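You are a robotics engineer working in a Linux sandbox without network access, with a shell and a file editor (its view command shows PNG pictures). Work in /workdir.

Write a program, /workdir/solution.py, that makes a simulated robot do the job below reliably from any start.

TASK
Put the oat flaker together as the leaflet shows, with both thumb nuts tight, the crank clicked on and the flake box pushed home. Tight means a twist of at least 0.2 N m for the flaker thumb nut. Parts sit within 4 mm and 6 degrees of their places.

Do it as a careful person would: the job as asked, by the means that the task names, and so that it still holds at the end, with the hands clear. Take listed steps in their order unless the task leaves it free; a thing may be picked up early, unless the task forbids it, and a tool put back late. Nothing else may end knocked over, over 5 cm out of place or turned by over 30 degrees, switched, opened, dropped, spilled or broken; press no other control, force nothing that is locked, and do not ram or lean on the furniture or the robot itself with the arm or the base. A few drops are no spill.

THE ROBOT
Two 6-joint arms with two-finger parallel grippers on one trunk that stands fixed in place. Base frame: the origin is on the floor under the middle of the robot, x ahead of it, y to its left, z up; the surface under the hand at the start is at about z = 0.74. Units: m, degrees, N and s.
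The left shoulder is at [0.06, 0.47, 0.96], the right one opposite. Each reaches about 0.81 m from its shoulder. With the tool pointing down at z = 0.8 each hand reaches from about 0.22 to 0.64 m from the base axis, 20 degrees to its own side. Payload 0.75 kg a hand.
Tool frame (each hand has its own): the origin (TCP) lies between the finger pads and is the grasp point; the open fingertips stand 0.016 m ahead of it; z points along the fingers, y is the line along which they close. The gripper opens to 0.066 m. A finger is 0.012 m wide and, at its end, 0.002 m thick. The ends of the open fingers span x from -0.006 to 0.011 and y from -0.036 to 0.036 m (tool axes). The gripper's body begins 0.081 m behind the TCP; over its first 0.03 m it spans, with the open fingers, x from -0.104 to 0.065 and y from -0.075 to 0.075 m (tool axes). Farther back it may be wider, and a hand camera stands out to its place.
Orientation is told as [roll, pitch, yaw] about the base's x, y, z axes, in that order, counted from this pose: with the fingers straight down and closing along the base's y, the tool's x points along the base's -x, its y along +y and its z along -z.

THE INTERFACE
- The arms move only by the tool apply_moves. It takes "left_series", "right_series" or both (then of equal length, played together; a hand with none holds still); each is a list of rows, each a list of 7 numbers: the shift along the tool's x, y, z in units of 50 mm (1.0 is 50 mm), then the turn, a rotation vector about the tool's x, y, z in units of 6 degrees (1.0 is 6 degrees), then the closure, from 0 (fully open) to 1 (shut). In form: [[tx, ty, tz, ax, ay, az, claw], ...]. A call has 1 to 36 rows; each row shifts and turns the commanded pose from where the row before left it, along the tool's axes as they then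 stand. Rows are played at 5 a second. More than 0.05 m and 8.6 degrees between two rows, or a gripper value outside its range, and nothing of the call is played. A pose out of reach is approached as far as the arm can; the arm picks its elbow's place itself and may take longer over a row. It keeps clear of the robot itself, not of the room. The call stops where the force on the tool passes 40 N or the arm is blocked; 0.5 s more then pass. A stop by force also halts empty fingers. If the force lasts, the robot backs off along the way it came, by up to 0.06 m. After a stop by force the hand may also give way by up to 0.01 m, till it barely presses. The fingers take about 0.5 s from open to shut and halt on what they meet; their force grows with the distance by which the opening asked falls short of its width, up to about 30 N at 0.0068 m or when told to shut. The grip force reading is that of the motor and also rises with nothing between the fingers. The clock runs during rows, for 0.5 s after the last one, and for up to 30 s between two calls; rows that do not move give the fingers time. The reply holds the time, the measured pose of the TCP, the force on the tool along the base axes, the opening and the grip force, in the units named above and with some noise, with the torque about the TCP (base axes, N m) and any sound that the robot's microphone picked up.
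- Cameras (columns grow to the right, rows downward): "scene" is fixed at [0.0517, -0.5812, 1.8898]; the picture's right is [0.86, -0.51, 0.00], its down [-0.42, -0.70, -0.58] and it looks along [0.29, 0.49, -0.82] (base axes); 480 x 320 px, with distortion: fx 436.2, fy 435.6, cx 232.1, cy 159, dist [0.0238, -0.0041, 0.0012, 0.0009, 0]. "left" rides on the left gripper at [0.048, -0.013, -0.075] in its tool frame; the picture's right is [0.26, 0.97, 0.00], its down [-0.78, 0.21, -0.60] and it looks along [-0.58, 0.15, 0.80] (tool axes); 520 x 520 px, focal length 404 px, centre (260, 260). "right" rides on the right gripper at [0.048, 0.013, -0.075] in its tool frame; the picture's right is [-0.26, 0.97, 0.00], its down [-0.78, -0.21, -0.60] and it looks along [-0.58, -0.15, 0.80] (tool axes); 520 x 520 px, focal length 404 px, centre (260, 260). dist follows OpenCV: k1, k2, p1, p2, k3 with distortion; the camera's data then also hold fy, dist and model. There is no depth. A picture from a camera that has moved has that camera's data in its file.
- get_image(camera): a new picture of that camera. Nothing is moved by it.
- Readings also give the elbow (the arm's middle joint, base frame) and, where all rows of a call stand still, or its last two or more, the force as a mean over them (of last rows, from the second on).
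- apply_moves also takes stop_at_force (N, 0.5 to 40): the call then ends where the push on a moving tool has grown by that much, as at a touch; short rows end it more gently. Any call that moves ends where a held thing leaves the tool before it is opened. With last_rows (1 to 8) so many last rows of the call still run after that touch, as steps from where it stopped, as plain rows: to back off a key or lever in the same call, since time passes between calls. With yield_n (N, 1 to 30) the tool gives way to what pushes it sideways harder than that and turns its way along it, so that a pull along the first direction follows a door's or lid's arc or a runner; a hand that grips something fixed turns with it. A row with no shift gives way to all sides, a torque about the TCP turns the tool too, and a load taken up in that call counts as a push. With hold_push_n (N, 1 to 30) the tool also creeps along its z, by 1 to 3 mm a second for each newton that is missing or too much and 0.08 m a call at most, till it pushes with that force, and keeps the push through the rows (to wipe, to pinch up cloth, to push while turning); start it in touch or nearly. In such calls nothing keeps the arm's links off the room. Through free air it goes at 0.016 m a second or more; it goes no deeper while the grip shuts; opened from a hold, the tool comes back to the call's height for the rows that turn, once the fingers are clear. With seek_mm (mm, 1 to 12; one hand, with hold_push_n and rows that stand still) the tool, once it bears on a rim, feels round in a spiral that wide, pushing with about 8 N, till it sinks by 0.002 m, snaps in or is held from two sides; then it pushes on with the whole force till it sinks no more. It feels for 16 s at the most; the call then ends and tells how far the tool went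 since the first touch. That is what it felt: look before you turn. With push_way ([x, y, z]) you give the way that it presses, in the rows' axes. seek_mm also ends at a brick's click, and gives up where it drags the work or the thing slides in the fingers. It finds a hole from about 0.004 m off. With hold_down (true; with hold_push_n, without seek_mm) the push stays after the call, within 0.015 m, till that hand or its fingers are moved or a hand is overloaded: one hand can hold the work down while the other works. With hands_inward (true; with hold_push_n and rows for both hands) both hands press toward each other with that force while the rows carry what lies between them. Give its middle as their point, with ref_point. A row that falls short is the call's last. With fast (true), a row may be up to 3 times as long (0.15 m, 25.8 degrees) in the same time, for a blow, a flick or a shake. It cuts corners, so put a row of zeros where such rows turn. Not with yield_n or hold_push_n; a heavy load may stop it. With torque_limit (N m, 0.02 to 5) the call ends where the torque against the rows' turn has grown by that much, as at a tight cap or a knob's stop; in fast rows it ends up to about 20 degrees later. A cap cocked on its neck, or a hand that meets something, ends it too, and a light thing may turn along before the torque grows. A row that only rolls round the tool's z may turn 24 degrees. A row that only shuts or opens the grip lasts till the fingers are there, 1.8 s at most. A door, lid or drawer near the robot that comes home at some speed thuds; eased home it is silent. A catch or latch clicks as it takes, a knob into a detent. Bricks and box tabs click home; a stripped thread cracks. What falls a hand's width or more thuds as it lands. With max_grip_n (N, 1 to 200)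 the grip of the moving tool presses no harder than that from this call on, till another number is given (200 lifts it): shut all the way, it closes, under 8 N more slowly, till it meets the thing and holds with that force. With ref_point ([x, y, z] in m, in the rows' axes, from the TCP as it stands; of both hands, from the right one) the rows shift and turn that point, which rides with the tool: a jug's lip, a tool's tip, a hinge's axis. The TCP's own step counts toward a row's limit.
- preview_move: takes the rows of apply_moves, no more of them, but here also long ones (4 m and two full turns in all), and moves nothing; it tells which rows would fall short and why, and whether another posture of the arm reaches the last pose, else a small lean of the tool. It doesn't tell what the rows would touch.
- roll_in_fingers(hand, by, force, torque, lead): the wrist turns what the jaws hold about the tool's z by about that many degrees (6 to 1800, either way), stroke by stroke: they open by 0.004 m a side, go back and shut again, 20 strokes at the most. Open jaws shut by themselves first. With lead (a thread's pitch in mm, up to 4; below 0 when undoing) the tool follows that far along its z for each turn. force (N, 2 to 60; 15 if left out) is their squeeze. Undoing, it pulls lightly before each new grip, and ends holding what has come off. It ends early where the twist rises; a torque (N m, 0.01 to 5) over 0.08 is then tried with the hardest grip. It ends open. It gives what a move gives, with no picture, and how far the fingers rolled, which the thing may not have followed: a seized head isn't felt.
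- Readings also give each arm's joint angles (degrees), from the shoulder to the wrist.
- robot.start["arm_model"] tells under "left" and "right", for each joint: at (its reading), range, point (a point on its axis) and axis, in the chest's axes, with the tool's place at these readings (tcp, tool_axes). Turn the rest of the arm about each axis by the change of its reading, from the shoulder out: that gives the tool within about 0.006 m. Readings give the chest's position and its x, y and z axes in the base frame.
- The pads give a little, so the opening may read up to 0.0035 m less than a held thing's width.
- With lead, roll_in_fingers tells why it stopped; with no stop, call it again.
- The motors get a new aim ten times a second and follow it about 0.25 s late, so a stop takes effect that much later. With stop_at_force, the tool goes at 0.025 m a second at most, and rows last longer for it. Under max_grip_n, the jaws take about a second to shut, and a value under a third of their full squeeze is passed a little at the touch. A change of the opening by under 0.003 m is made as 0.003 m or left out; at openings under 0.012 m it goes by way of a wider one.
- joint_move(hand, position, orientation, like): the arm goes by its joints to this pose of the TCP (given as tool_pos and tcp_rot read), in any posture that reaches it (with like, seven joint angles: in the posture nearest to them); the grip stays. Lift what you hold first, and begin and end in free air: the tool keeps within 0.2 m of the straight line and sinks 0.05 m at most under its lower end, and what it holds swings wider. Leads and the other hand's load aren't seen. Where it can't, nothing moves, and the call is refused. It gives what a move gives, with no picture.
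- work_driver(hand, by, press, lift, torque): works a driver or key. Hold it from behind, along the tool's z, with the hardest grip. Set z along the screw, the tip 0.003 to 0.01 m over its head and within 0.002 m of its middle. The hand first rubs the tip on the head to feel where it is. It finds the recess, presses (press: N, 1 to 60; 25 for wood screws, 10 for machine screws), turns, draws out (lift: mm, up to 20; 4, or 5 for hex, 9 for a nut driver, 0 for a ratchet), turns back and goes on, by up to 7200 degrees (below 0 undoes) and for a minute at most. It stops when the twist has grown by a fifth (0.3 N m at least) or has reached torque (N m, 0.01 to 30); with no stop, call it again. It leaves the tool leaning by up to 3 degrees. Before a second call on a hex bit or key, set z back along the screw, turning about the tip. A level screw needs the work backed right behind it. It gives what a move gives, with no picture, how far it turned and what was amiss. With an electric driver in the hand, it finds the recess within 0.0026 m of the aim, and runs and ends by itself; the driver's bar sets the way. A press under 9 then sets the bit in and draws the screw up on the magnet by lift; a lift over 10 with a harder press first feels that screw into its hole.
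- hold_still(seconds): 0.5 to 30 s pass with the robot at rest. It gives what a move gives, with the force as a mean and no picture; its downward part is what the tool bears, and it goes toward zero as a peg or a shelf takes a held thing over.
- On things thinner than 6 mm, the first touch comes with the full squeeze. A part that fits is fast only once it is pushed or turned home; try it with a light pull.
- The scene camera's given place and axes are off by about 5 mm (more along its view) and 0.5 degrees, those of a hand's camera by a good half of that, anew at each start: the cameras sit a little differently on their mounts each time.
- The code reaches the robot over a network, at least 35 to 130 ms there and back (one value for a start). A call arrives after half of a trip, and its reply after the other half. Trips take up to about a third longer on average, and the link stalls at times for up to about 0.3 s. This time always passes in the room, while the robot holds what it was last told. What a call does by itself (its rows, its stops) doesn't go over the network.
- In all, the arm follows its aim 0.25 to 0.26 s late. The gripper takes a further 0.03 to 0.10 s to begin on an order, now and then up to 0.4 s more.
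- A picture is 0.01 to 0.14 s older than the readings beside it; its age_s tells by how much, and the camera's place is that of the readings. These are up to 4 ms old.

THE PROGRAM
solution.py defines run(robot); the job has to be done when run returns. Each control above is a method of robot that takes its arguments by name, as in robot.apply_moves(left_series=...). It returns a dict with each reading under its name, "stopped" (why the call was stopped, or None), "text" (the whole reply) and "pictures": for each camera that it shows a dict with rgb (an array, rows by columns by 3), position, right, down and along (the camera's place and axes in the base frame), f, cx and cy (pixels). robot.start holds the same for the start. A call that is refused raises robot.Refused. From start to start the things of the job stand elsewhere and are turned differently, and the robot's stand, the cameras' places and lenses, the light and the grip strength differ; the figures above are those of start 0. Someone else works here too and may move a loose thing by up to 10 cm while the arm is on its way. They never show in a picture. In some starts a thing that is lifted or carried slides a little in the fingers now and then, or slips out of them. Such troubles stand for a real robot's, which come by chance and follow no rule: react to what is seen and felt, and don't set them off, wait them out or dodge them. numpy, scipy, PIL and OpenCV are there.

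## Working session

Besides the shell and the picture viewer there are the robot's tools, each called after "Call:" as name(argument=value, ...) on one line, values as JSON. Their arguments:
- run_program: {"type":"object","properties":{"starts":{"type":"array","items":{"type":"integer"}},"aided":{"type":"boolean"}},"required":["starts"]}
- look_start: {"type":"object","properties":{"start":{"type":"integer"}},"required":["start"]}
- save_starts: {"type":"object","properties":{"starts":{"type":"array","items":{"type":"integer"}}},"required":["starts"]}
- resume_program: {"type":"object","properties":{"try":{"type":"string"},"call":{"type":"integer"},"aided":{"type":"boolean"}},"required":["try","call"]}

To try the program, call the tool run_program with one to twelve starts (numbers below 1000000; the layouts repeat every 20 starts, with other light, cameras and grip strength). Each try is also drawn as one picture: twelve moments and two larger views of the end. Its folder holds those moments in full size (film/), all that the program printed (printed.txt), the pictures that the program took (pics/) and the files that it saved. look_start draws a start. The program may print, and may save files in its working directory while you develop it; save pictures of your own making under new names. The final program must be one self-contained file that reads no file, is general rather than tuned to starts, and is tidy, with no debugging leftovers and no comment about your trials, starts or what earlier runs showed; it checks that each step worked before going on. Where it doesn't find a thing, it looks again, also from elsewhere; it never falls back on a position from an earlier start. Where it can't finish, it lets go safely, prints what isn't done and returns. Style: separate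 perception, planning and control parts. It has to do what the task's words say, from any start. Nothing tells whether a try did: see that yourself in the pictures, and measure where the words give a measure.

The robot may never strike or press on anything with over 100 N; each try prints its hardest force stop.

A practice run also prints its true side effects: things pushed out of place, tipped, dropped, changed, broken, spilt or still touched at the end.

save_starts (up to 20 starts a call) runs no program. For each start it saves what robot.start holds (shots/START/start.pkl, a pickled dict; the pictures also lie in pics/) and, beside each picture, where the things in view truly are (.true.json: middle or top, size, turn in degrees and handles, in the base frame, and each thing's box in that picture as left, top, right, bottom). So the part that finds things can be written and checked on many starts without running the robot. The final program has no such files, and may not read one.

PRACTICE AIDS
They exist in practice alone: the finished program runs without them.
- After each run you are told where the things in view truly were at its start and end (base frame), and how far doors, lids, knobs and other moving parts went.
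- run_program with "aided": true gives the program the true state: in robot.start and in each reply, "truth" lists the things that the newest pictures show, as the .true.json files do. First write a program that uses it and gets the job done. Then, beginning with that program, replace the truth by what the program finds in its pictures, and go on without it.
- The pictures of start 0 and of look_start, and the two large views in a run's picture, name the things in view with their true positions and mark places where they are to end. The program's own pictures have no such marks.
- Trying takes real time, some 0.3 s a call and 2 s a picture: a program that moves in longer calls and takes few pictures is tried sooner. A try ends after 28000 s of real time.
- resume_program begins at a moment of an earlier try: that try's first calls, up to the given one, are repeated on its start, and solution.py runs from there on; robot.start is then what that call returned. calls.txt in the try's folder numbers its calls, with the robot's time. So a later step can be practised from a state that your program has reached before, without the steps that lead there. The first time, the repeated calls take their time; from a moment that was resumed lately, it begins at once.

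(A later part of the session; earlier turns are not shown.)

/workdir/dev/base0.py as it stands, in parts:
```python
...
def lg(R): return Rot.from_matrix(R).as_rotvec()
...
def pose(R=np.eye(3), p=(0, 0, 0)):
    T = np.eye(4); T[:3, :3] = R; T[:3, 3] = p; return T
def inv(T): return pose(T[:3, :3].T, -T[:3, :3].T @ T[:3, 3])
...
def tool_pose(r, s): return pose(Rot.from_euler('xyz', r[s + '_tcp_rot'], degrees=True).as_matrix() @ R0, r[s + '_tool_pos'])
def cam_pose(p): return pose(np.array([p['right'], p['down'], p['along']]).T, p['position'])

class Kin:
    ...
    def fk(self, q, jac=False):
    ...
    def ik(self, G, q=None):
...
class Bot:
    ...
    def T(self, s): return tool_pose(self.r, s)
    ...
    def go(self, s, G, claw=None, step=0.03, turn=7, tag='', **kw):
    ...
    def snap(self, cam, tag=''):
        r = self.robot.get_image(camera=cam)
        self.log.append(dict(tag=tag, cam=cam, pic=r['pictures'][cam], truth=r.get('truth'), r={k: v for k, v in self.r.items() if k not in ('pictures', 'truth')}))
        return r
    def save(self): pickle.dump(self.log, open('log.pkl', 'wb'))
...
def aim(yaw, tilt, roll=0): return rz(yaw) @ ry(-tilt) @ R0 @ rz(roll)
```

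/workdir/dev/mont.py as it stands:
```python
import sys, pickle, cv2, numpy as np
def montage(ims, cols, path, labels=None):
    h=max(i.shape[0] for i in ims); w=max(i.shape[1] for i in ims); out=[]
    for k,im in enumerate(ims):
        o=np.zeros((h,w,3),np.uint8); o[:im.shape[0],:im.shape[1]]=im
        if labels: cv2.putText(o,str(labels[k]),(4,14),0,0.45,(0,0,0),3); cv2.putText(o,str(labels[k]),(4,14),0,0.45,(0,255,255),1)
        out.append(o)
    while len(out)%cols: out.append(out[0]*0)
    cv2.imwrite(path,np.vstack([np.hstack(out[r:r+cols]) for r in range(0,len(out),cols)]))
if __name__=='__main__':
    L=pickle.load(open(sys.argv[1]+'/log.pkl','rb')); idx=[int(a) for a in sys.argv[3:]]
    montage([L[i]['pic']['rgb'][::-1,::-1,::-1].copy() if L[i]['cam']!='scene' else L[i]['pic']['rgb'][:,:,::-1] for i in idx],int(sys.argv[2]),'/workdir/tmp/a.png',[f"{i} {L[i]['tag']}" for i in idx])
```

View /workdir/tmp/b.png

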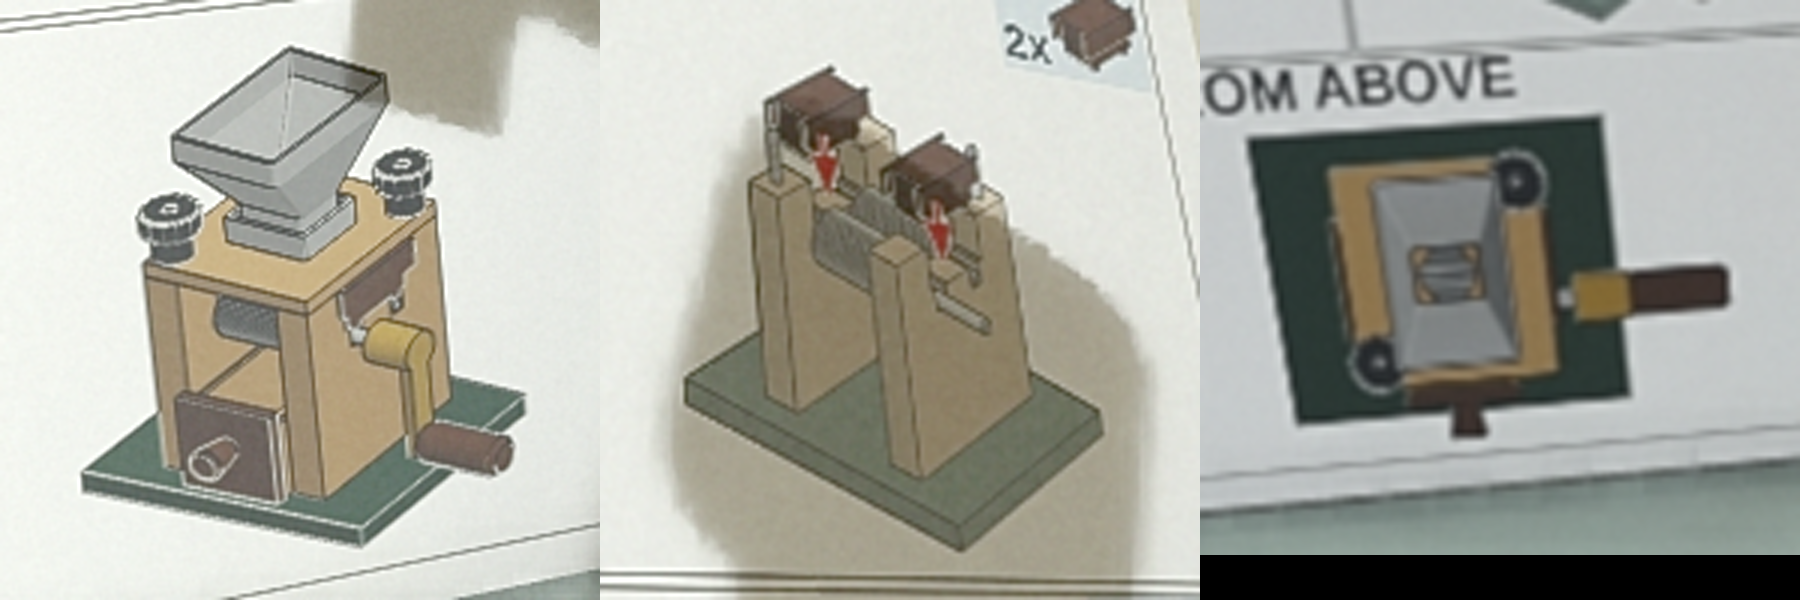

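```bash
cd /workdir; python3 - <<'EOF'
import re
prev=None;pl=''
for l in open('runs/004_start15/printed.txt'):
    m=re.search(r'err=\[(.*?)\]',l)
    if not m: continue
    e=[float(x) for x in m.group(1).split()]
    if prev and max(abs(a-b) for a,b in zip(e[:2],prev[:2]))>11: print(pl[:250].strip());print(l[:250])
    prev=e;pl=l
import pickle
L=pickle.load(open('runs/004_start15/log.pkl','rb'))
print([(i,l['tag']) for i,l in enumerate(L)])
EOF
python3 dev/mont.py runs/004_start15 3 0 1 2 3 4 5 6 7 8
```

```text
frame t=48.5 left p=[0.4761, 0.0755, 0.9148] err=[ -4.1   2.1 -18.6] rot=[ 1.7  1.3 -2.7] F=[5.6, -4.8, 0.2] M=[0.02, 0.04, 0.02] gap=0.0659 g=0.1 q=[43.6, 56.6, 0.0, 25.9, -0.4, 99.5, 120.8] stop=None
 t=52.6 left p=[0.4084, 0.3021, 0.9954] err=[ 8.4  2.1 -4.6] rot=[ 0.3  0.4 -2.3] F=[2.7, -1.0, -0.2] M=[-0.06, -0.06, 0.0] gap=0.0659 g=0.0 q=[25.8, 6.6, 0.0, 94.1, -0.1, 79.8, 23.5] stop=None

t=141.6 left p=[0.5237, 0.3012, 0.8859] err=[  3.3   0.7 -14.1] rot=[ 0.6  1.8 -2.3] F=[1.6, -0.3, -1.4] M=[0.01, 0.04, -0.03] gap=0.0659 g=0.0 q=[23.9, 32.3, 0.0, 76.9, -10.3, 71.5, 84.8] stop=None
 t=143.9 left p=[0.4179, 0.4521, 0.8932] err=[14.5  2.8 -6.8] rot=[ 0.   0.8 -2.2] F=[3.4, 0.0, -0.5] M=[0.05, 0.05, -0.01] gap=0.0659 g=0.0 q=[2.9, 8.7, 0.0, 112.3, 0.0, 59.9, 0.7] stop=None

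t=174.6 left p=[0.3599, 0.4047, 0.9943] err=[ 9.9  4.7 -5.7] rot=[ 0.3  1.  -2.3] F=[0.5, -0.1, -2.2] M=[-0.01, -0.09, 0.01] gap=0.0659 g=0.1 q=[12.3, -7.6, 0.0, 111.3, -0.1, 77.3, 10.0] stop=None
 t=175.3 right p=[0.3288, -0.253, 1.0496] err=[-1.2 -3.  -0.4] rot=[ 0.4 -0.  -0.1] F=[0.0, -0.3, 0.2] M=[0.03, 0.01, -0.02] gap=0.0659 g=0.1 q=[38.7, -2.8, 0.0, 95.4, 0.4, 87.2, 38.7] stop=None

t=175.3 right p=[0.3288, -0.253, 1.0496] err=[-1.2 -3.  -0.4] rot=[ 0.4 -0.  -0.1] F=[0.0, -0.3, 0.2] M=[0.03, 0.01, -0.02] gap=0.0659 g=0.1 q=[38.7, -2.8, 0.0, 95.4, 0.4, 87.2, 38.7] stop=None
 t=177.4 right p=[0.4906, -0.1566, 1.0531] err=[-39.6 -22.7   3.1] rot=[ 0.8 -0.2  0.1] F=[-0.6, -1.5, 0.3] M=[0.01, -0.07, -0.06] gap=0.0659 g=0.1 q=[35.9, 48.9, 0.0, 13.2, 0.6, 117.3, 36.0] stop=None

[(0, 'frame'), (1, 'frame'), (2, 'frame'), (3, 'frame'), (4, 'frame'), (5, 'frame'), (6, 'frame'), (7, 'frame'), (8, 'frame'), (9, 'frame'), (10, 'block'), (11, 'block'), (12, 'block'), (13, 'block'), (14, 'block'), (15, 'block'), (16, 'cover'), (17, 'cover'), (18, 'cover'), (19, 'cover'), (20, 'cover'), (21, 'cover'), (22, 'hopper'), (23, 'hopper'), (24, 'hopper'), (25, 'hopper'), (26, 'hopper'), (27, 'box'), (28, 'box'), (29, 'box'), (30, 'box'), (31, 'box'), (32, 'box'), (33, 'short'), (34, 'short'), (35, 'short'), (36, 'short'), (37, 'short'), (38, 'long'), (39, 'long'), (40, 'long'), (41, 'long'), (42, 'long'), (43, 'crank'), (44, 'crank'), (45, 'crank'), (46, 'crank'), (47, 'crank'), (48, 'crank'), (49, 'crank'), (50, 'nut'), (51, 'nut'), (52, 'nut'), (53, 'nut'), (54, 'nut'), (55, 'nut'), (56, 'nut')]
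```

View /workdir/tmp/a.png

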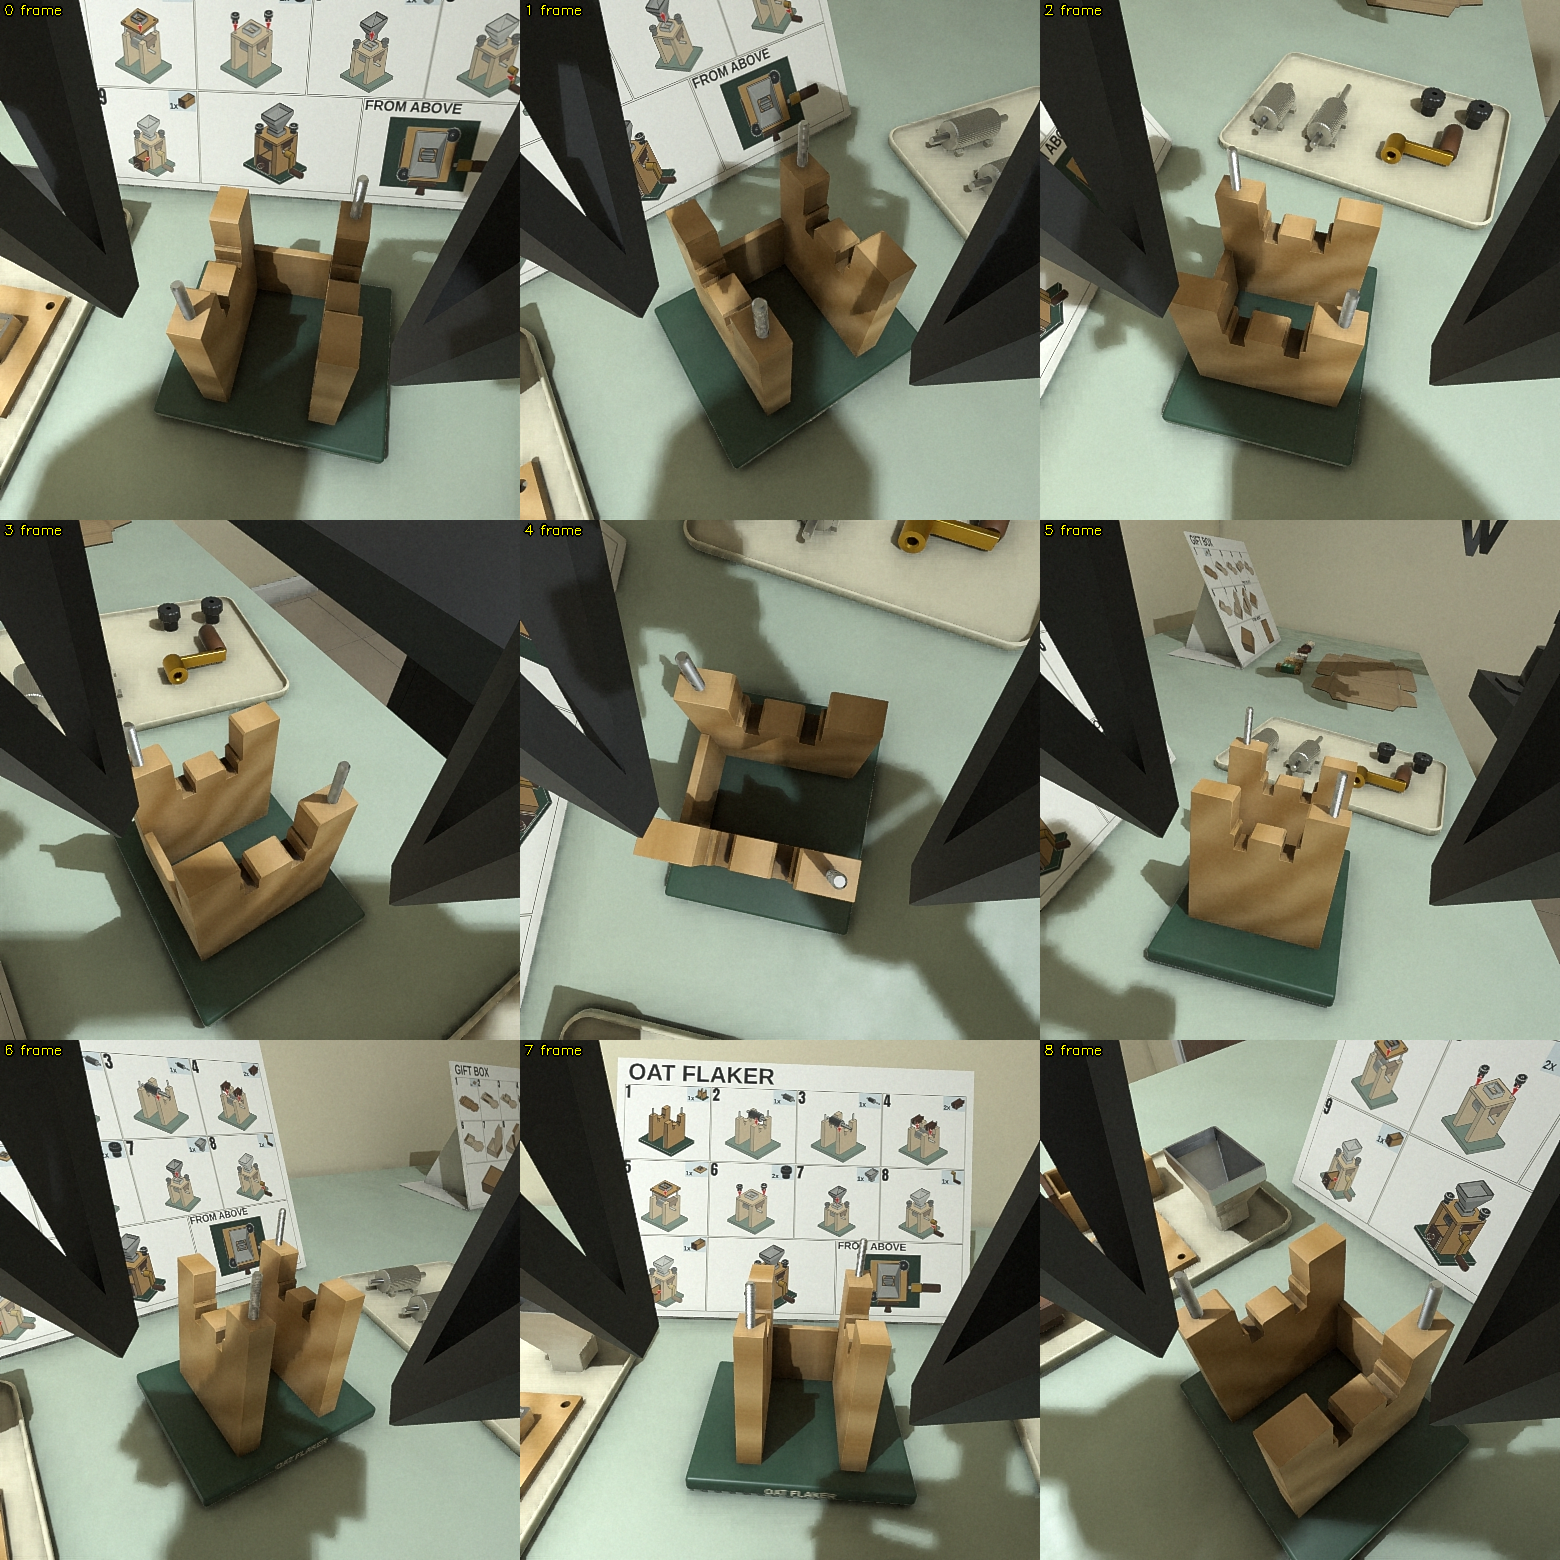

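```bash
cd /workdir && python3 - <<'EOF'
import pickle,cv2,sys
sys.path.insert(0,'/workdir/dev')
from mont import montage
L=pickle.load(open('/workdir/runs/004_start15/log.pkl','rb'))
def c(i): return L[i]['pic']['rgb'][::-1,::-1,::-1][160:500,90:430].copy()
idx=[10,11,12,13,14,16,17,19,20,22,23,24,25,26,27,28,29,30,31,32]
montage([c(i) for i in idx],5,'/workdir/tmp/a.png',idx)
def c(i): return L[i]['pic']['rgb'][::-1,::-1,::-1][80:520,30:470].copy()
idx=[33,36,37,38,39,41,43,45,46,47,50,54]
montage([c(i) for i in idx],4,'/workdir/tmp/b.png',idx)
EOF
```

```text
(no output)
```

View /workdir/tmp/a.png

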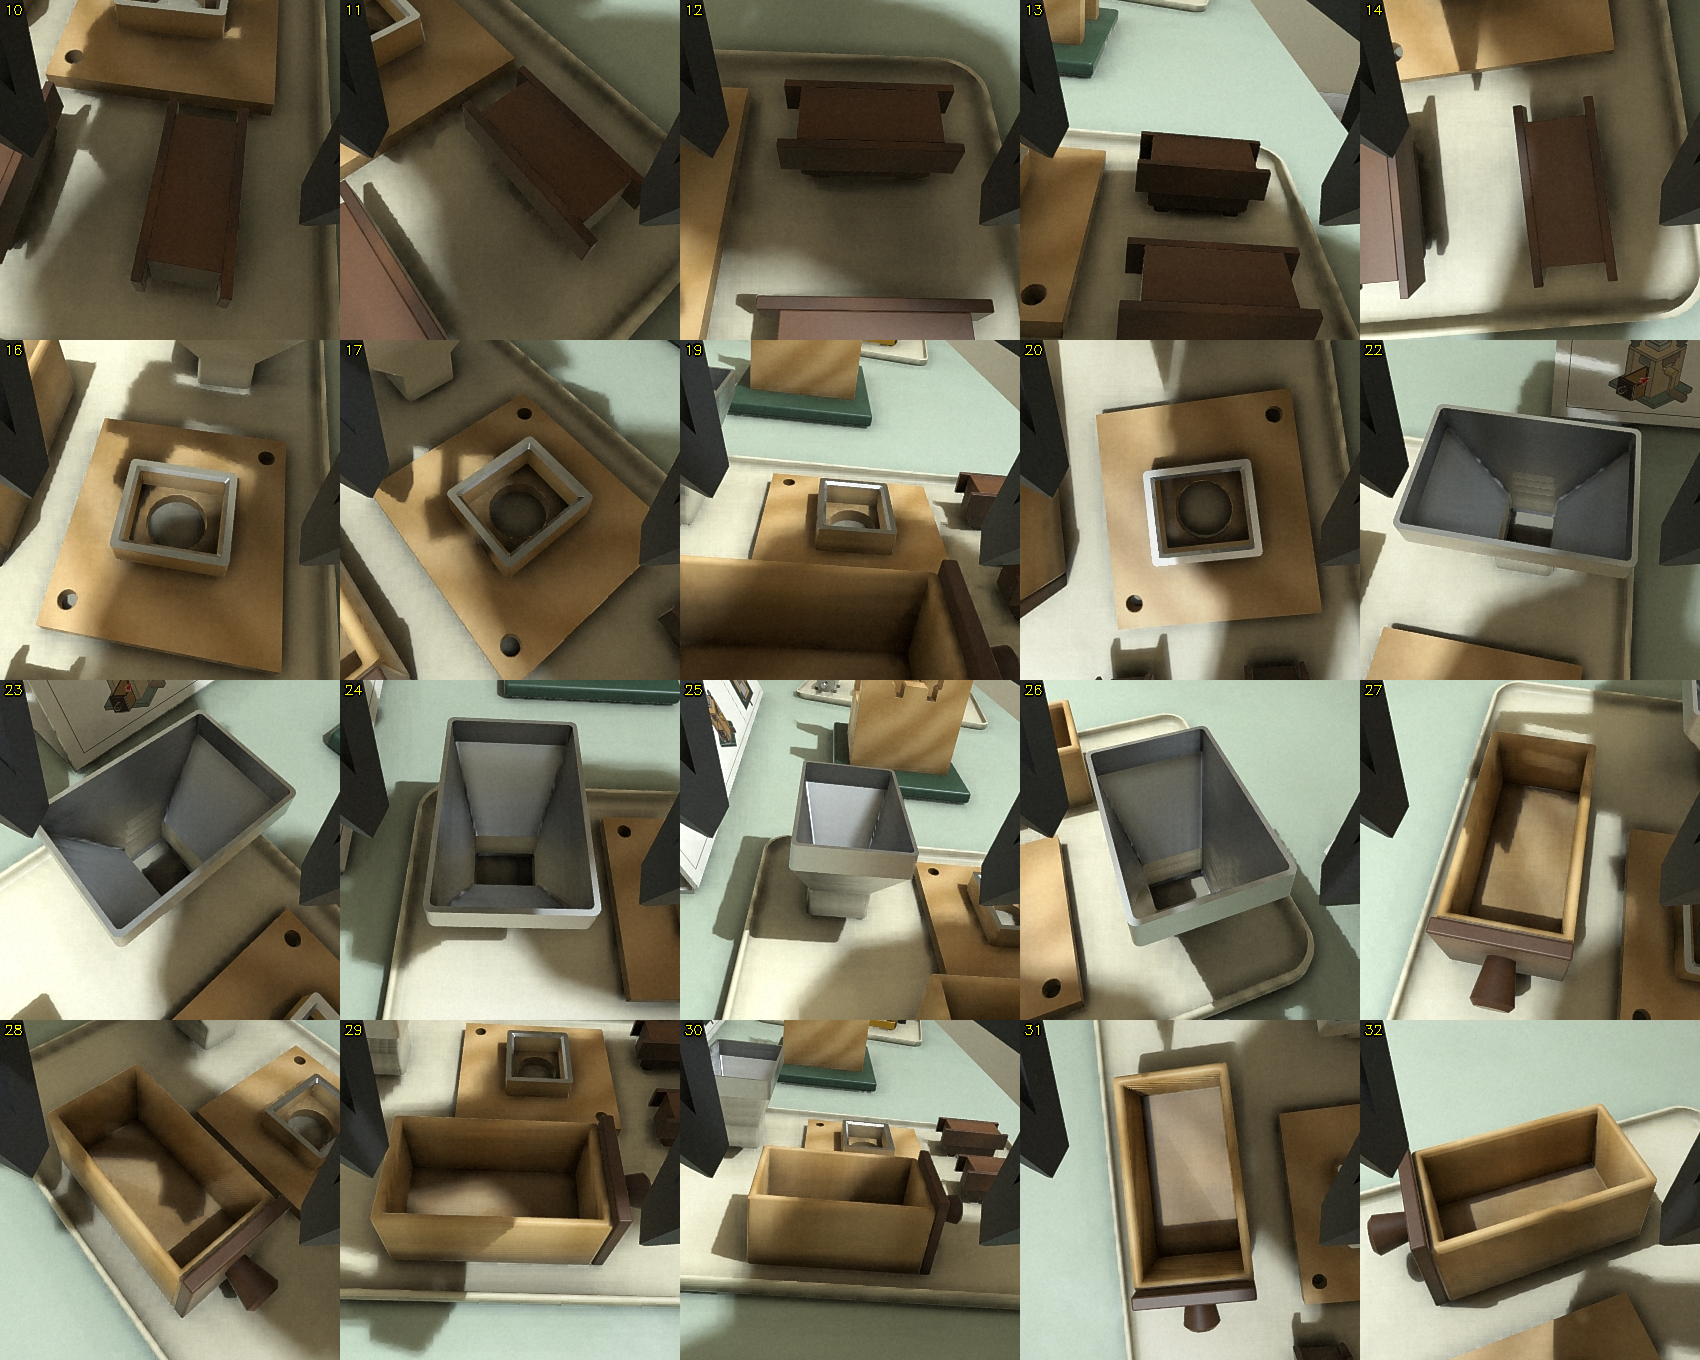

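View /workdir/tmp/b.png

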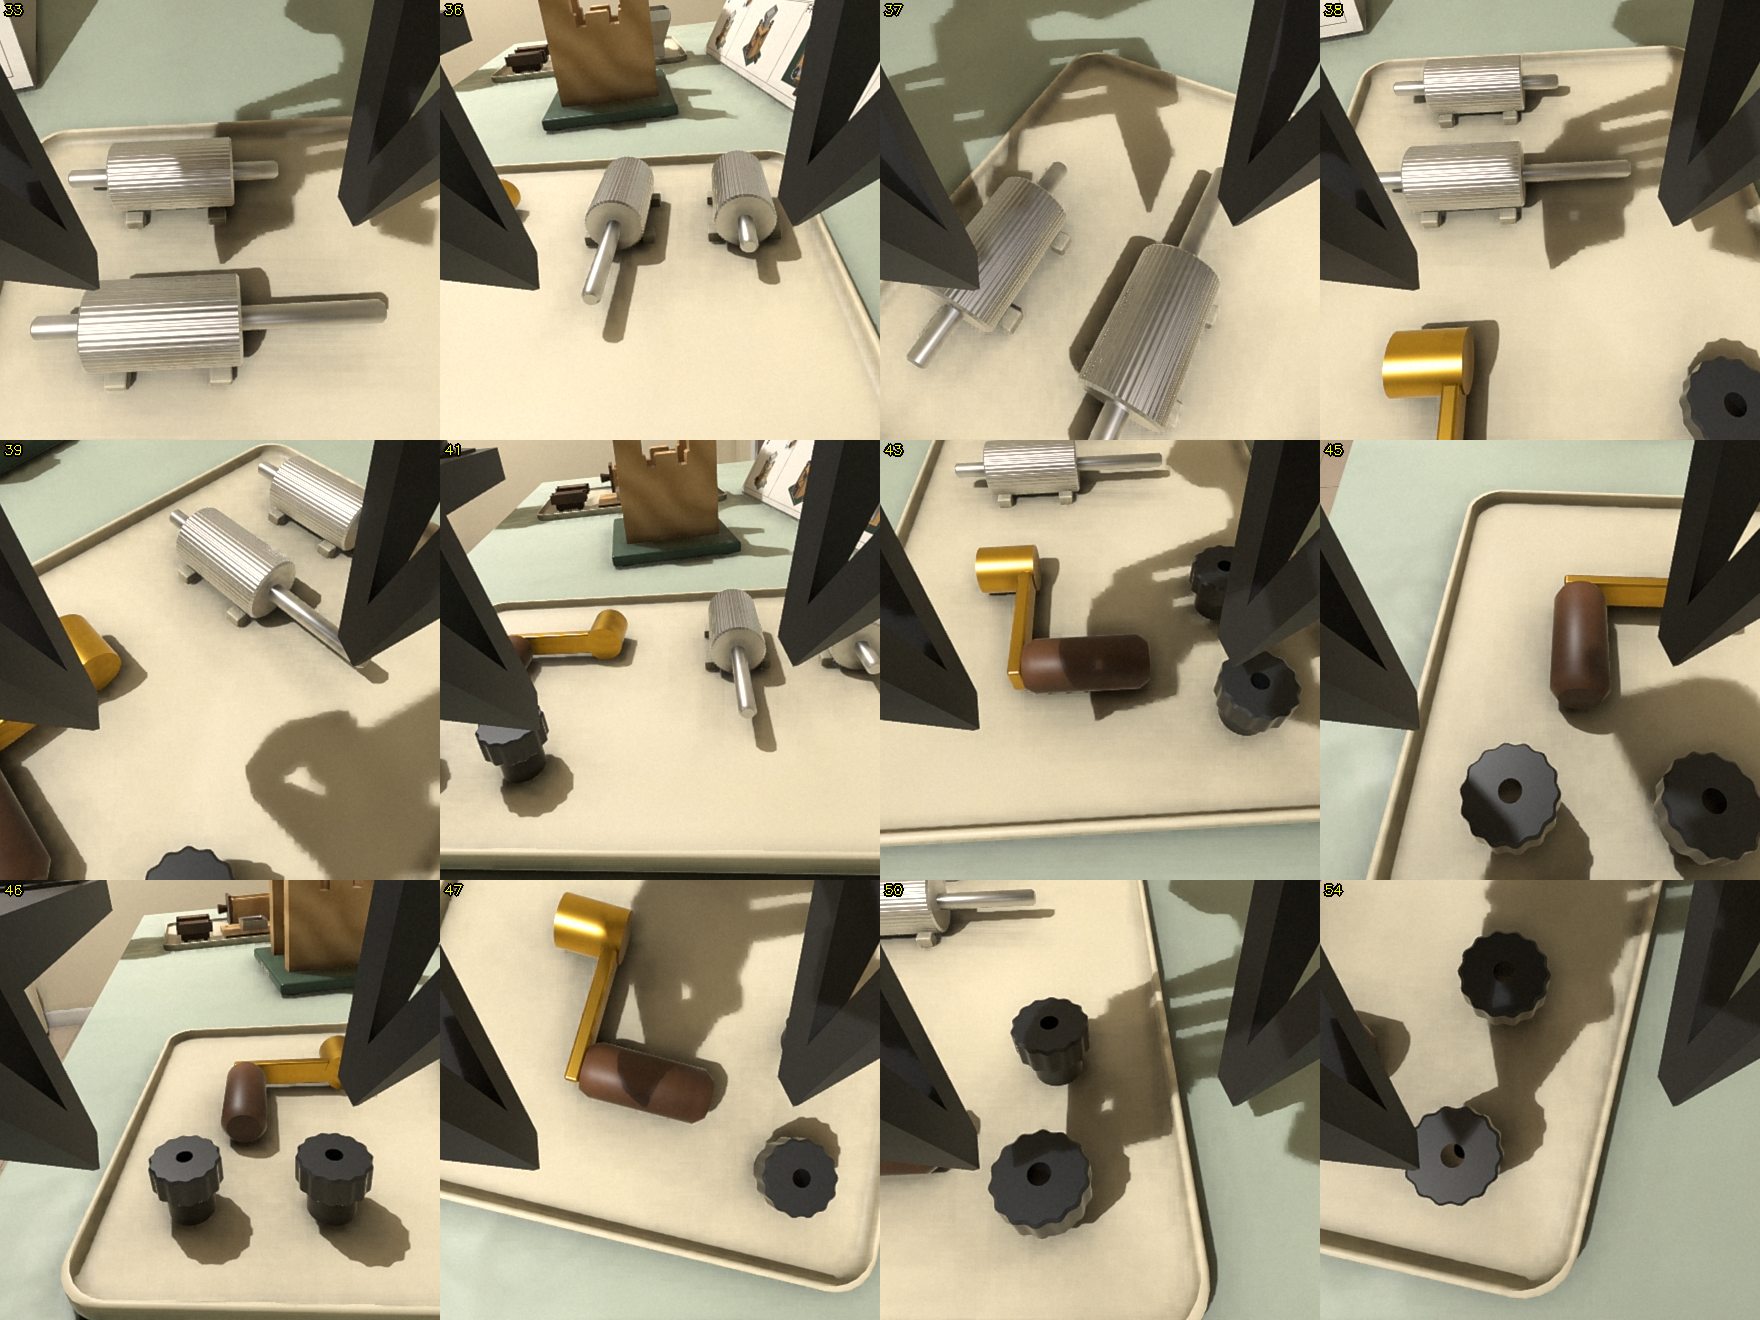

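```bash
cd /workdir
cat > dev/ex3.py <<'EOF'
def run(robot):
    b = Bot(robot)
    show = b.show
    b.go('right', pose(aim(0, 0), [0.33, -0.25, 1.05]))
    s = 'left'; k = b.kin[s]
    data = []
    def rec(tag):
        data.append((tag, b.r['t'], b.cmd[s].copy(), {a: v for a, v in b.r.items() if a.startswith(s)}))
    b.show = lambda *a: None
    G = pose(aim(-30, 15), [0.5, 0.2, 0.97]); b.go(s, G); rec('go')
    for i in range(4): b.go(s, G); rec('wait')
    q0, _ = k.ik(G)
    for j in range(6):
        for d in list(np.arange(0.3, 3.1, .3)) + list(np.arange(2.7, -0.1, -.3)):
            q = q0.copy(); q[j] += np.radians(d); b.go(s, k.fk(q)); rec(f'j{j}')
    pickle.dump(data, open('sys.pkl', 'wb'))
    b.show = show
    # gentle pull on the frame
    R = aim(0, 10)
    b.go(s, pose(R, [0.475, 0.167, 0.93]), claw=0.3)
    b.go(s, pose(R, [0.475, 0.167, 0.835]), step=0.01); b.snap(s, 'at')
    b.go(s, b.cmd[s], claw=1.0); b.snap(s, 'grip')
    for i in range(8):
        G = b.cmd[s].copy(); G[:2, 3] += [-0.005, 0.004]
        b.go(s, G, step=0.002)
        r = b.snap(s, 'pull'); print([(t['centre'], t['yaw'], t['tilt']) for t in r['truth'] if 'frame' in t['name']])
        if np.linalg.norm(b.r[s + '_ft_force']) > 18: break
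    b.go(s, b.T(s)); b.go(s, b.cmd[s], claw=0.2)
    G = b.cmd[s].copy(); G[2, 3] += 0.1; b.go(s, G)
    b.save()
EOF
cat dev/base0.py dev/ex3.py > solution.py
```

```text
(no output)
```

Call:
run_program(starts=[15], aided=true)

```text
start 15: the program ran to its end; ended at 111 s after 138 calls; force stops 0; side effects: none; picture: runs/005_start15/film.png
truly, at the start (base frame, m): short-axle roller middle [0.551, -0.14, 0.759], turned -147.0 degrees; long-axle roller middle [0.484, -0.144, 0.759], turned 147.0 degrees; bearing block middle [0.339, 0.341, 0.758], turned -90.0 degrees; bearing block middle [0.338, 0.406, 0.758], turned -90.0 degrees; flaker cover middle [0.433, 0.363, 0.755], turned -90.0 degrees; hopper middle [0.538, 0.352, 0.78], turned 0.0 degrees; flake box middle [0.446, 0.461, 0.77], turned -90.0 degrees; flaker thumb nut middle [0.373, -0.2, 0.757], turned -100.0 degrees; flaker thumb nut middle [0.319, -0.191, 0.757], turned -100.0 degrees; crank middle [0.378, -0.127, 0.755], turned 170.0 degrees; oat flaker frame middle [0.475, 0.13, 0.817], turned -90.0 degrees; flaker parts tray middle [0.438, 0.401, 0.745], turned -90.0 degrees; flaker fittings tray middle [0.437, -0.151, 0.745], turned -100.0 degrees; flaker leaflet middle [0.731, 0.148, 0.873], turned -86.0 degrees
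truly, at the end (base frame, m): short-axle roller middle [0.551, -0.14, 0.759], turned -147.0 degrees; long-axle roller middle [0.484, -0.144, 0.759], turned 147.0 degrees; bearing block middle [0.339, 0.341, 0.758], turned -90.0 degrees; bearing block middle [0.338, 0.406, 0.758], turned -90.0 degrees; hopper middle [0.538, 0.352, 0.78], turned 0.0 degrees; flaker thumb nut middle [0.373, -0.2, 0.757], turned -100.0 degrees; flaker thumb nut middle [0.319, -0.191, 0.757], turned -100.0 degrees; crank middle [0.378, -0.127, 0.755], turned 170.0 degrees; oat flaker frame middle [0.473, 0.133, 0.817], turned -90.0 degrees; flaker leaflet middle [0.731, 0.148, 0.873], turned -86.0 degrees; flaker parts tray middle [0.438, 0.401, 0.745], turned -90.0 degrees; flaker fittings tray middle [0.437, -0.151, 0.745], turned -100.0 degrees; brown gift box lid flap middle [0.415, -0.489, 0.741], turned to 0.0 degrees (shut 90.0, open 0.0)
truly, parts that move: brown gift box lid flap turns from 90 (shut) to 0 (open) degrees: 0 at the start, 0 to 0 on the way, 0 at the end
 t=2.4 right p=[0.3318, -0.2508, 1.047] err=[ 1.8 -0.8 -3. ] rot=[ 0.2 -0.  -0.1] F=[1.9, 0.9, 1.2] M=[0.02, -0.06, -0.03] gap=0.0659 g=0.1 q=[38.8, -2.0, 0.0, 94.9, 0.2, 87.0, 38.9] stop=None
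 t=101.1 left p=[0.4736, 0.1687, 0.9287] err=[-1.4  1.7 -1.3] rot=[0.1 0.1 0. ] F=[-2.6, 3.6, -0.6] M=[-0.07, -0.04, 0.0] gap=0.0461 g=0.0 q=[38.5, 28.0, 0.0, 75.7, -6.7, 68.7, 40.5] stop=None
 t=103.6 left p=[0.4763, 0.1667, 0.8386] err=[ 1.3 -0.3  3.6] rot=[-0.1 -0.3  0.1] F=[0.4, 0.6, 0.7] M=[0.01, 0.09, 0.01] gap=0.0461 g=0.1 q=[38.5, 34.7, 0.0, 82.5, -7.7, 54.9, 42.6] stop=None
 t=105.1 left p=[0.4734, 0.1597, 0.8385] err=[-1.6 -7.3  3.5] rot=[-0.7 -0.6  0.5] F=[0.1, -2.8, 2.6] M=[-0.37, 0.04, 0.16] gap=0.0182 g=32.9 q=[39.3, 34.8, 0.0, 82.4, -7.7, 54.4, 43.8] stop=None
 t=106.6 left p=[0.4732, 0.1598, 0.8386] err=[  3.2 -11.2   3.6] rot=[-1.1 -1.   0.7] F=[8.4, -8.9, 5.1] M=[-0.14, 0.07, 0.29] gap=0.0182 g=33.0 q=[39.3, 34.5, 0.0, 83.1, -7.7, 53.5, 44.1] stop=None
[([0.474, 0.131, 0.817], -90.0, 0)]
 t=108.0 left p=[0.4711, 0.1617, 0.8386] err=[  6.1 -13.3   3.6] rot=[-1.7 -1.4  1.3] F=[13.2, -12.4, 2.5] M=[-0.13, 0.09, 0.35] gap=0.0179 g=32.4 q=[39.2, 33.6, 0.0, 84.7, -7.7, 52.2, 44.8] stop=None
[([0.473, 0.133, 0.817], -90.0, 0)]
 t=108.9 left p=[0.4713, 0.1616, 0.8385] err=[ 0.2 -0.1 -0.1] rot=[0.1 0.1 0.3] F=[-2.3, 1.6, 0.2] M=[-0.4, -0.12, 0.01] gap=0.0179 g=32.9 q=[39.2, 33.8, 0.0, 84.4, -7.7, 52.5, 45.1] stop=None
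 t=109.8 left p=[0.4719, 0.1614, 0.8385] err=[ 0.8 -0.3 -0.1] rot=[-0.   0.   0.3] F=[0.3, 0.4, 0.7] M=[0.05, 0.08, 0.07] gap=0.0528 g=0.1 q=[39.2, 33.8, 0.0, 84.4, -7.7, 52.4, 45.1] stop=None
 t=111.4 left p=[0.4698, 0.164, 0.9248] err=[ -1.3   2.3 -13.8] rot=[1.2 1.2 0. ] F=[0.5, -0.3, -1.3] M=[-0.07, -0.07, 0.0] gap=0.0528 g=0.1 q=[39.2, 27.9, 0.0, 76.7, -6.7, 67.6, 42.7] stop=None
```

```bash
cd /workdir
python3 - <<'EOF'
import sys; sys.path.insert(0,'/workdir/dev')
from base0 import *
np.set_printoptions(precision=2,suppress=True,linewidth=200)
st=pickle.load(open('shots/15/start.pkl','rb')); k=Kin(st,'left')
D=pickle.load(open('runs/005_start15/sys.pkl','rb'))
from collections import defaultdict
E=defaultdict(list)
for tag,t,C,r in D:
    qc,_=k.ik(C); qm,_=k.ik(tool_pose(r,'left')); qr=np.array(r['left_joint angles'])[[0,1,3,4,5,6]]
    if tag in('go','wait'): print(tag,t,np.degrees(qm-qc),qr-np.degrees(qc),r['left_ft_force'],r['left_moment'])
    else:
        j=int(tag[1]); T,J=k.fk(np.radians(qr),True); tau=J.T@np.r_[r['left_ft_force'],r['left_moment']]
        E[tag].append((qr[j]-np.degrees(qc[j]),tau[j]))
for t in E: print(t,np.array(E[t]).T)
L=pickle.load(open('runs/004_start15/log.pkl','rb'))
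for l in L[::4]:
    s=l['cam']; k=Kin(st,s); r=l['r']; T=k.fk(np.radians(r[s+'_joint angles'])[[0,1,3,4,5,6]]); M=tool_pose(r,s)
    C=inv(M)@cam_pose(l['pic'])
    print(s,(T[:3,3]-M[:3,3])*1000,np.degrees(lg(T[:3,:3]@M[:3,:3].T)),C[:3,3]*1000)
print(k.point,k.axis,np.linalg.norm(np.diff(np.vstack([k.point,k.T0[:3,3]]),axis=0),axis=1)*1000)
EOF
```

```text
go 4.7 [-0.1  -0.08  0.05 -0.28  0.53  0.41] [-0.09  0.    0.03 -0.34  0.59  0.5 ] [-2.2, 1.7, -0.3] [-0.03, -0.01, 0.02]
wait 5.7 [-0.11  0.09 -0.21 -0.26  0.53  0.29] [-0.09  0.2  -0.27 -0.34  0.49  0.3 ] [-2.8, 2.5, -0.7] [0.0, -0.02, 0.02]
wait 6.4 [-0.11  0.17 -0.4  -0.21  0.54  0.08] [-0.09  0.3  -0.57 -0.24  0.59  0.2 ] [-3.0, 2.4, -1.2] [0.02, -0.05, 0.02]
wait 7.2 [-0.1   0.2  -0.46 -0.21  0.57  0.08] [-0.09  0.3  -0.57 -0.24  0.59  0.2 ] [-3.5, 1.4, -1.1] [0.01, -0.07, 0.0]
wait 7.9 [-0.09  0.21 -0.48 -0.21  0.58  0.09] [-0.09  0.3  -0.57 -0.24  0.59  0.2 ] [-2.9, 0.9, -0.4] [-0.01, -0.05, 0.01]
j0 [[-0.19 -0.09  0.01 -0.09 -0.09 -0.09 -0.09  0.01 -0.09 -0.19  0.11  0.11  0.21  0.11  0.21  0.01  0.21  0.11  0.21  0.21]
 [ 0.09  0.05 -0.28 -0.02  0.24  0.35  0.07  0.14  0.48 -0.38 -0.13 -0.01  0.01 -0.04  0.23  0.22 -0.35  0.21 -0.34 -0.36]]
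j1 [[ 0.1  -0.1   0.1  -0.1  -0.3  -0.2  -0.2  -0.2  -0.3  -0.1   0.2   0.5   0.8   1.1   1.4   1.5   1.6   1.7   1.6   1.4 ]
 [-0.22 -0.2   0.52 -0.53 -0.37 -0.26 -0.16  0.46 -0.43 -0.41 -0.31  0.62 -0.07  0.77  0.69 -0.24  1.26  0.52  0.42 -0.06]]
j2 [[ 0.03 -0.07 -0.27 -0.27 -0.37 -0.17 -0.47 -0.37 -0.17 -0.27  0.13  0.23  0.23  0.23  0.13  0.33  0.13  0.03  0.23  0.03]
 [-1.36  0.14 -0.58 -0.99 -0.61 -0.83 -1.13 -0.16 -0.72 -0.88  0.26  0.21  0.69 -0.49  0.56  0.14  0.58 -0.62  0.52 -0.53]]
j3 [[-0.24 -0.34 -0.34 -0.64 -0.24 -0.54 -0.04 -0.34 -0.64 -0.14 -0.04  0.26  0.16  0.36 -0.04  0.26  0.16 -0.14  0.16  0.16]
 [ 0.36  0.08  0.03  0.07 -0.05  0.05  0.04  0.06 -0.07 -0.1   0.04  0.13  0.04 -0.01 -0.15 -0.05  0.02  0.08  0.05 -0.07]]
j4 [[ 0.09 -0.21 -0.21 -0.11 -0.31  0.09 -0.11  0.09 -0.11 -0.11  0.29  0.39  0.59  0.29  0.49  0.09  0.39  0.09  0.19  0.49]
 [-0.69 -0.58 -0.22 -0.11 -0.17  0.1  -0.08  0.4  -0.3   0.14  0.42 -0.08  0.38 -0.33  0.36 -0.3   0.31 -0.46 -0.5   0.14]]
j5 [[-0.2  -0.3  -0.5  -0.4  -0.1  -0.2  -0.5   0.1  -0.2  -0.2   0.2   0.1   0.4   0.4   0.3   0.3   0.2   0.2   0.5   0.4 ]
 [-0.02  0.01 -0.01 -0.04 -0.   -0.09 -0.02 -0.02  0.03 -0.01  0.01  0.01  0.03  0.03  0.01 -0.02  0.01 -0.02  0.02 -0.  ]]
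left [ 0.67 -0.02  0.61] [-0.05 -0.04  0.01] [ 48.33 -12.34 -75.63]
left [ 0.08 -0.28 -0.14] [-0.08 -0.03  0.01] [ 49.22 -12.84 -75.19]
left [ 0.35  0.33 -0.19] [ 0.06 -0.01  0.04] [ 48.23 -12.2  -75.32]
left [ 0.3  -0.33 -0.4 ] [-0.05 -0.05 -0.01] [ 48.41 -12.88 -75.38]
left [ 0.09  0.46 -0.59] [ 0.09  0.01 -0.03] [ 48.33 -12.57 -75.3 ]
left [ 0.38 -0.15 -0.23] [-0.05 -0.06 -0.09] [ 49.01 -12.46 -75.34]
left [-0.22 -0.66 -0.2 ] [-0.06  0.08 -0.03] [ 48.5  -13.07 -75.48]
left [ 0.24 -0.11  0.16] [-0.03 -0.1   0.06] [ 48.56 -12.77 -75.6 ]
left [0.04 0.12 0.14] [ 0.08 -0.08 -0.07] [ 47.93 -12.47 -75.69]
right [-0.67 -0.13 -0.26] [ 0.    0.04 -0.07] [ 48.89  12.52 -74.43]
right [-0.3   0.25  0.04] [-0.07  0.02  0.09] [ 48.81  12.1  -74.31]
right [-0.   -0.44 -0.28] [-0.04  0.08  0.02] [ 48.14  11.95 -74.28]
right [-0.21 -0.69  0.06] [-0.06  0.07  0.02] [ 47.21  12.89 -73.96]
right [0.17 0.24 0.43] [ 0.05 -0.06  0.05] [ 48.87  12.03 -74.23]
right [-0.22  0.05  0.39] [0.05 0.01 0.  ] [ 47.83  13.27 -73.86]
[[ 0.06 -0.47  0.91]
 [ 0.06 -0.47  0.96]
 [ 0.2  -0.24  1.11]
 [ 0.3  -0.08  1.16]
 [ 0.35  0.    1.18]
 [ 0.35  0.    1.08]] [[ 0.    0.    1.  ]
 [-0.85  0.53  0.  ]
 [-0.85  0.53  0.  ]
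 [ 0.51  0.82  0.25]
 [-0.85  0.53  0.  ]
 [-0.01 -0.02 -1.  ]] [ 48.1  305.88 200.01 100.02 104.72  94.81]
```

```bash
cd /workdir
python3 - <<'EOF'
import pickle,cv2,sys
sys.path.insert(0,'/workdir/dev')
from mont import montage
L=pickle.load(open('/workdir/runs/004_start15/log.pkl','rb'))
def c(i,x,y,w=200,g=0.8): 
    im=L[i]['pic']['rgb'][::-1,::-1,::-1][y:y+w*3//4,x:x+w]
    im=(255*(im/255.)**g).astype('uint8')
    return cv2.resize(im,(720,540),interpolation=cv2.INTER_CUBIC)
montage([c(2,160,260,180),c(5,150,240,160),c(13,200,275,160,0.4),c(4,370,0,80)],2,'/workdir/tmp/b.png')
EOF
```

```text
(no output)
```

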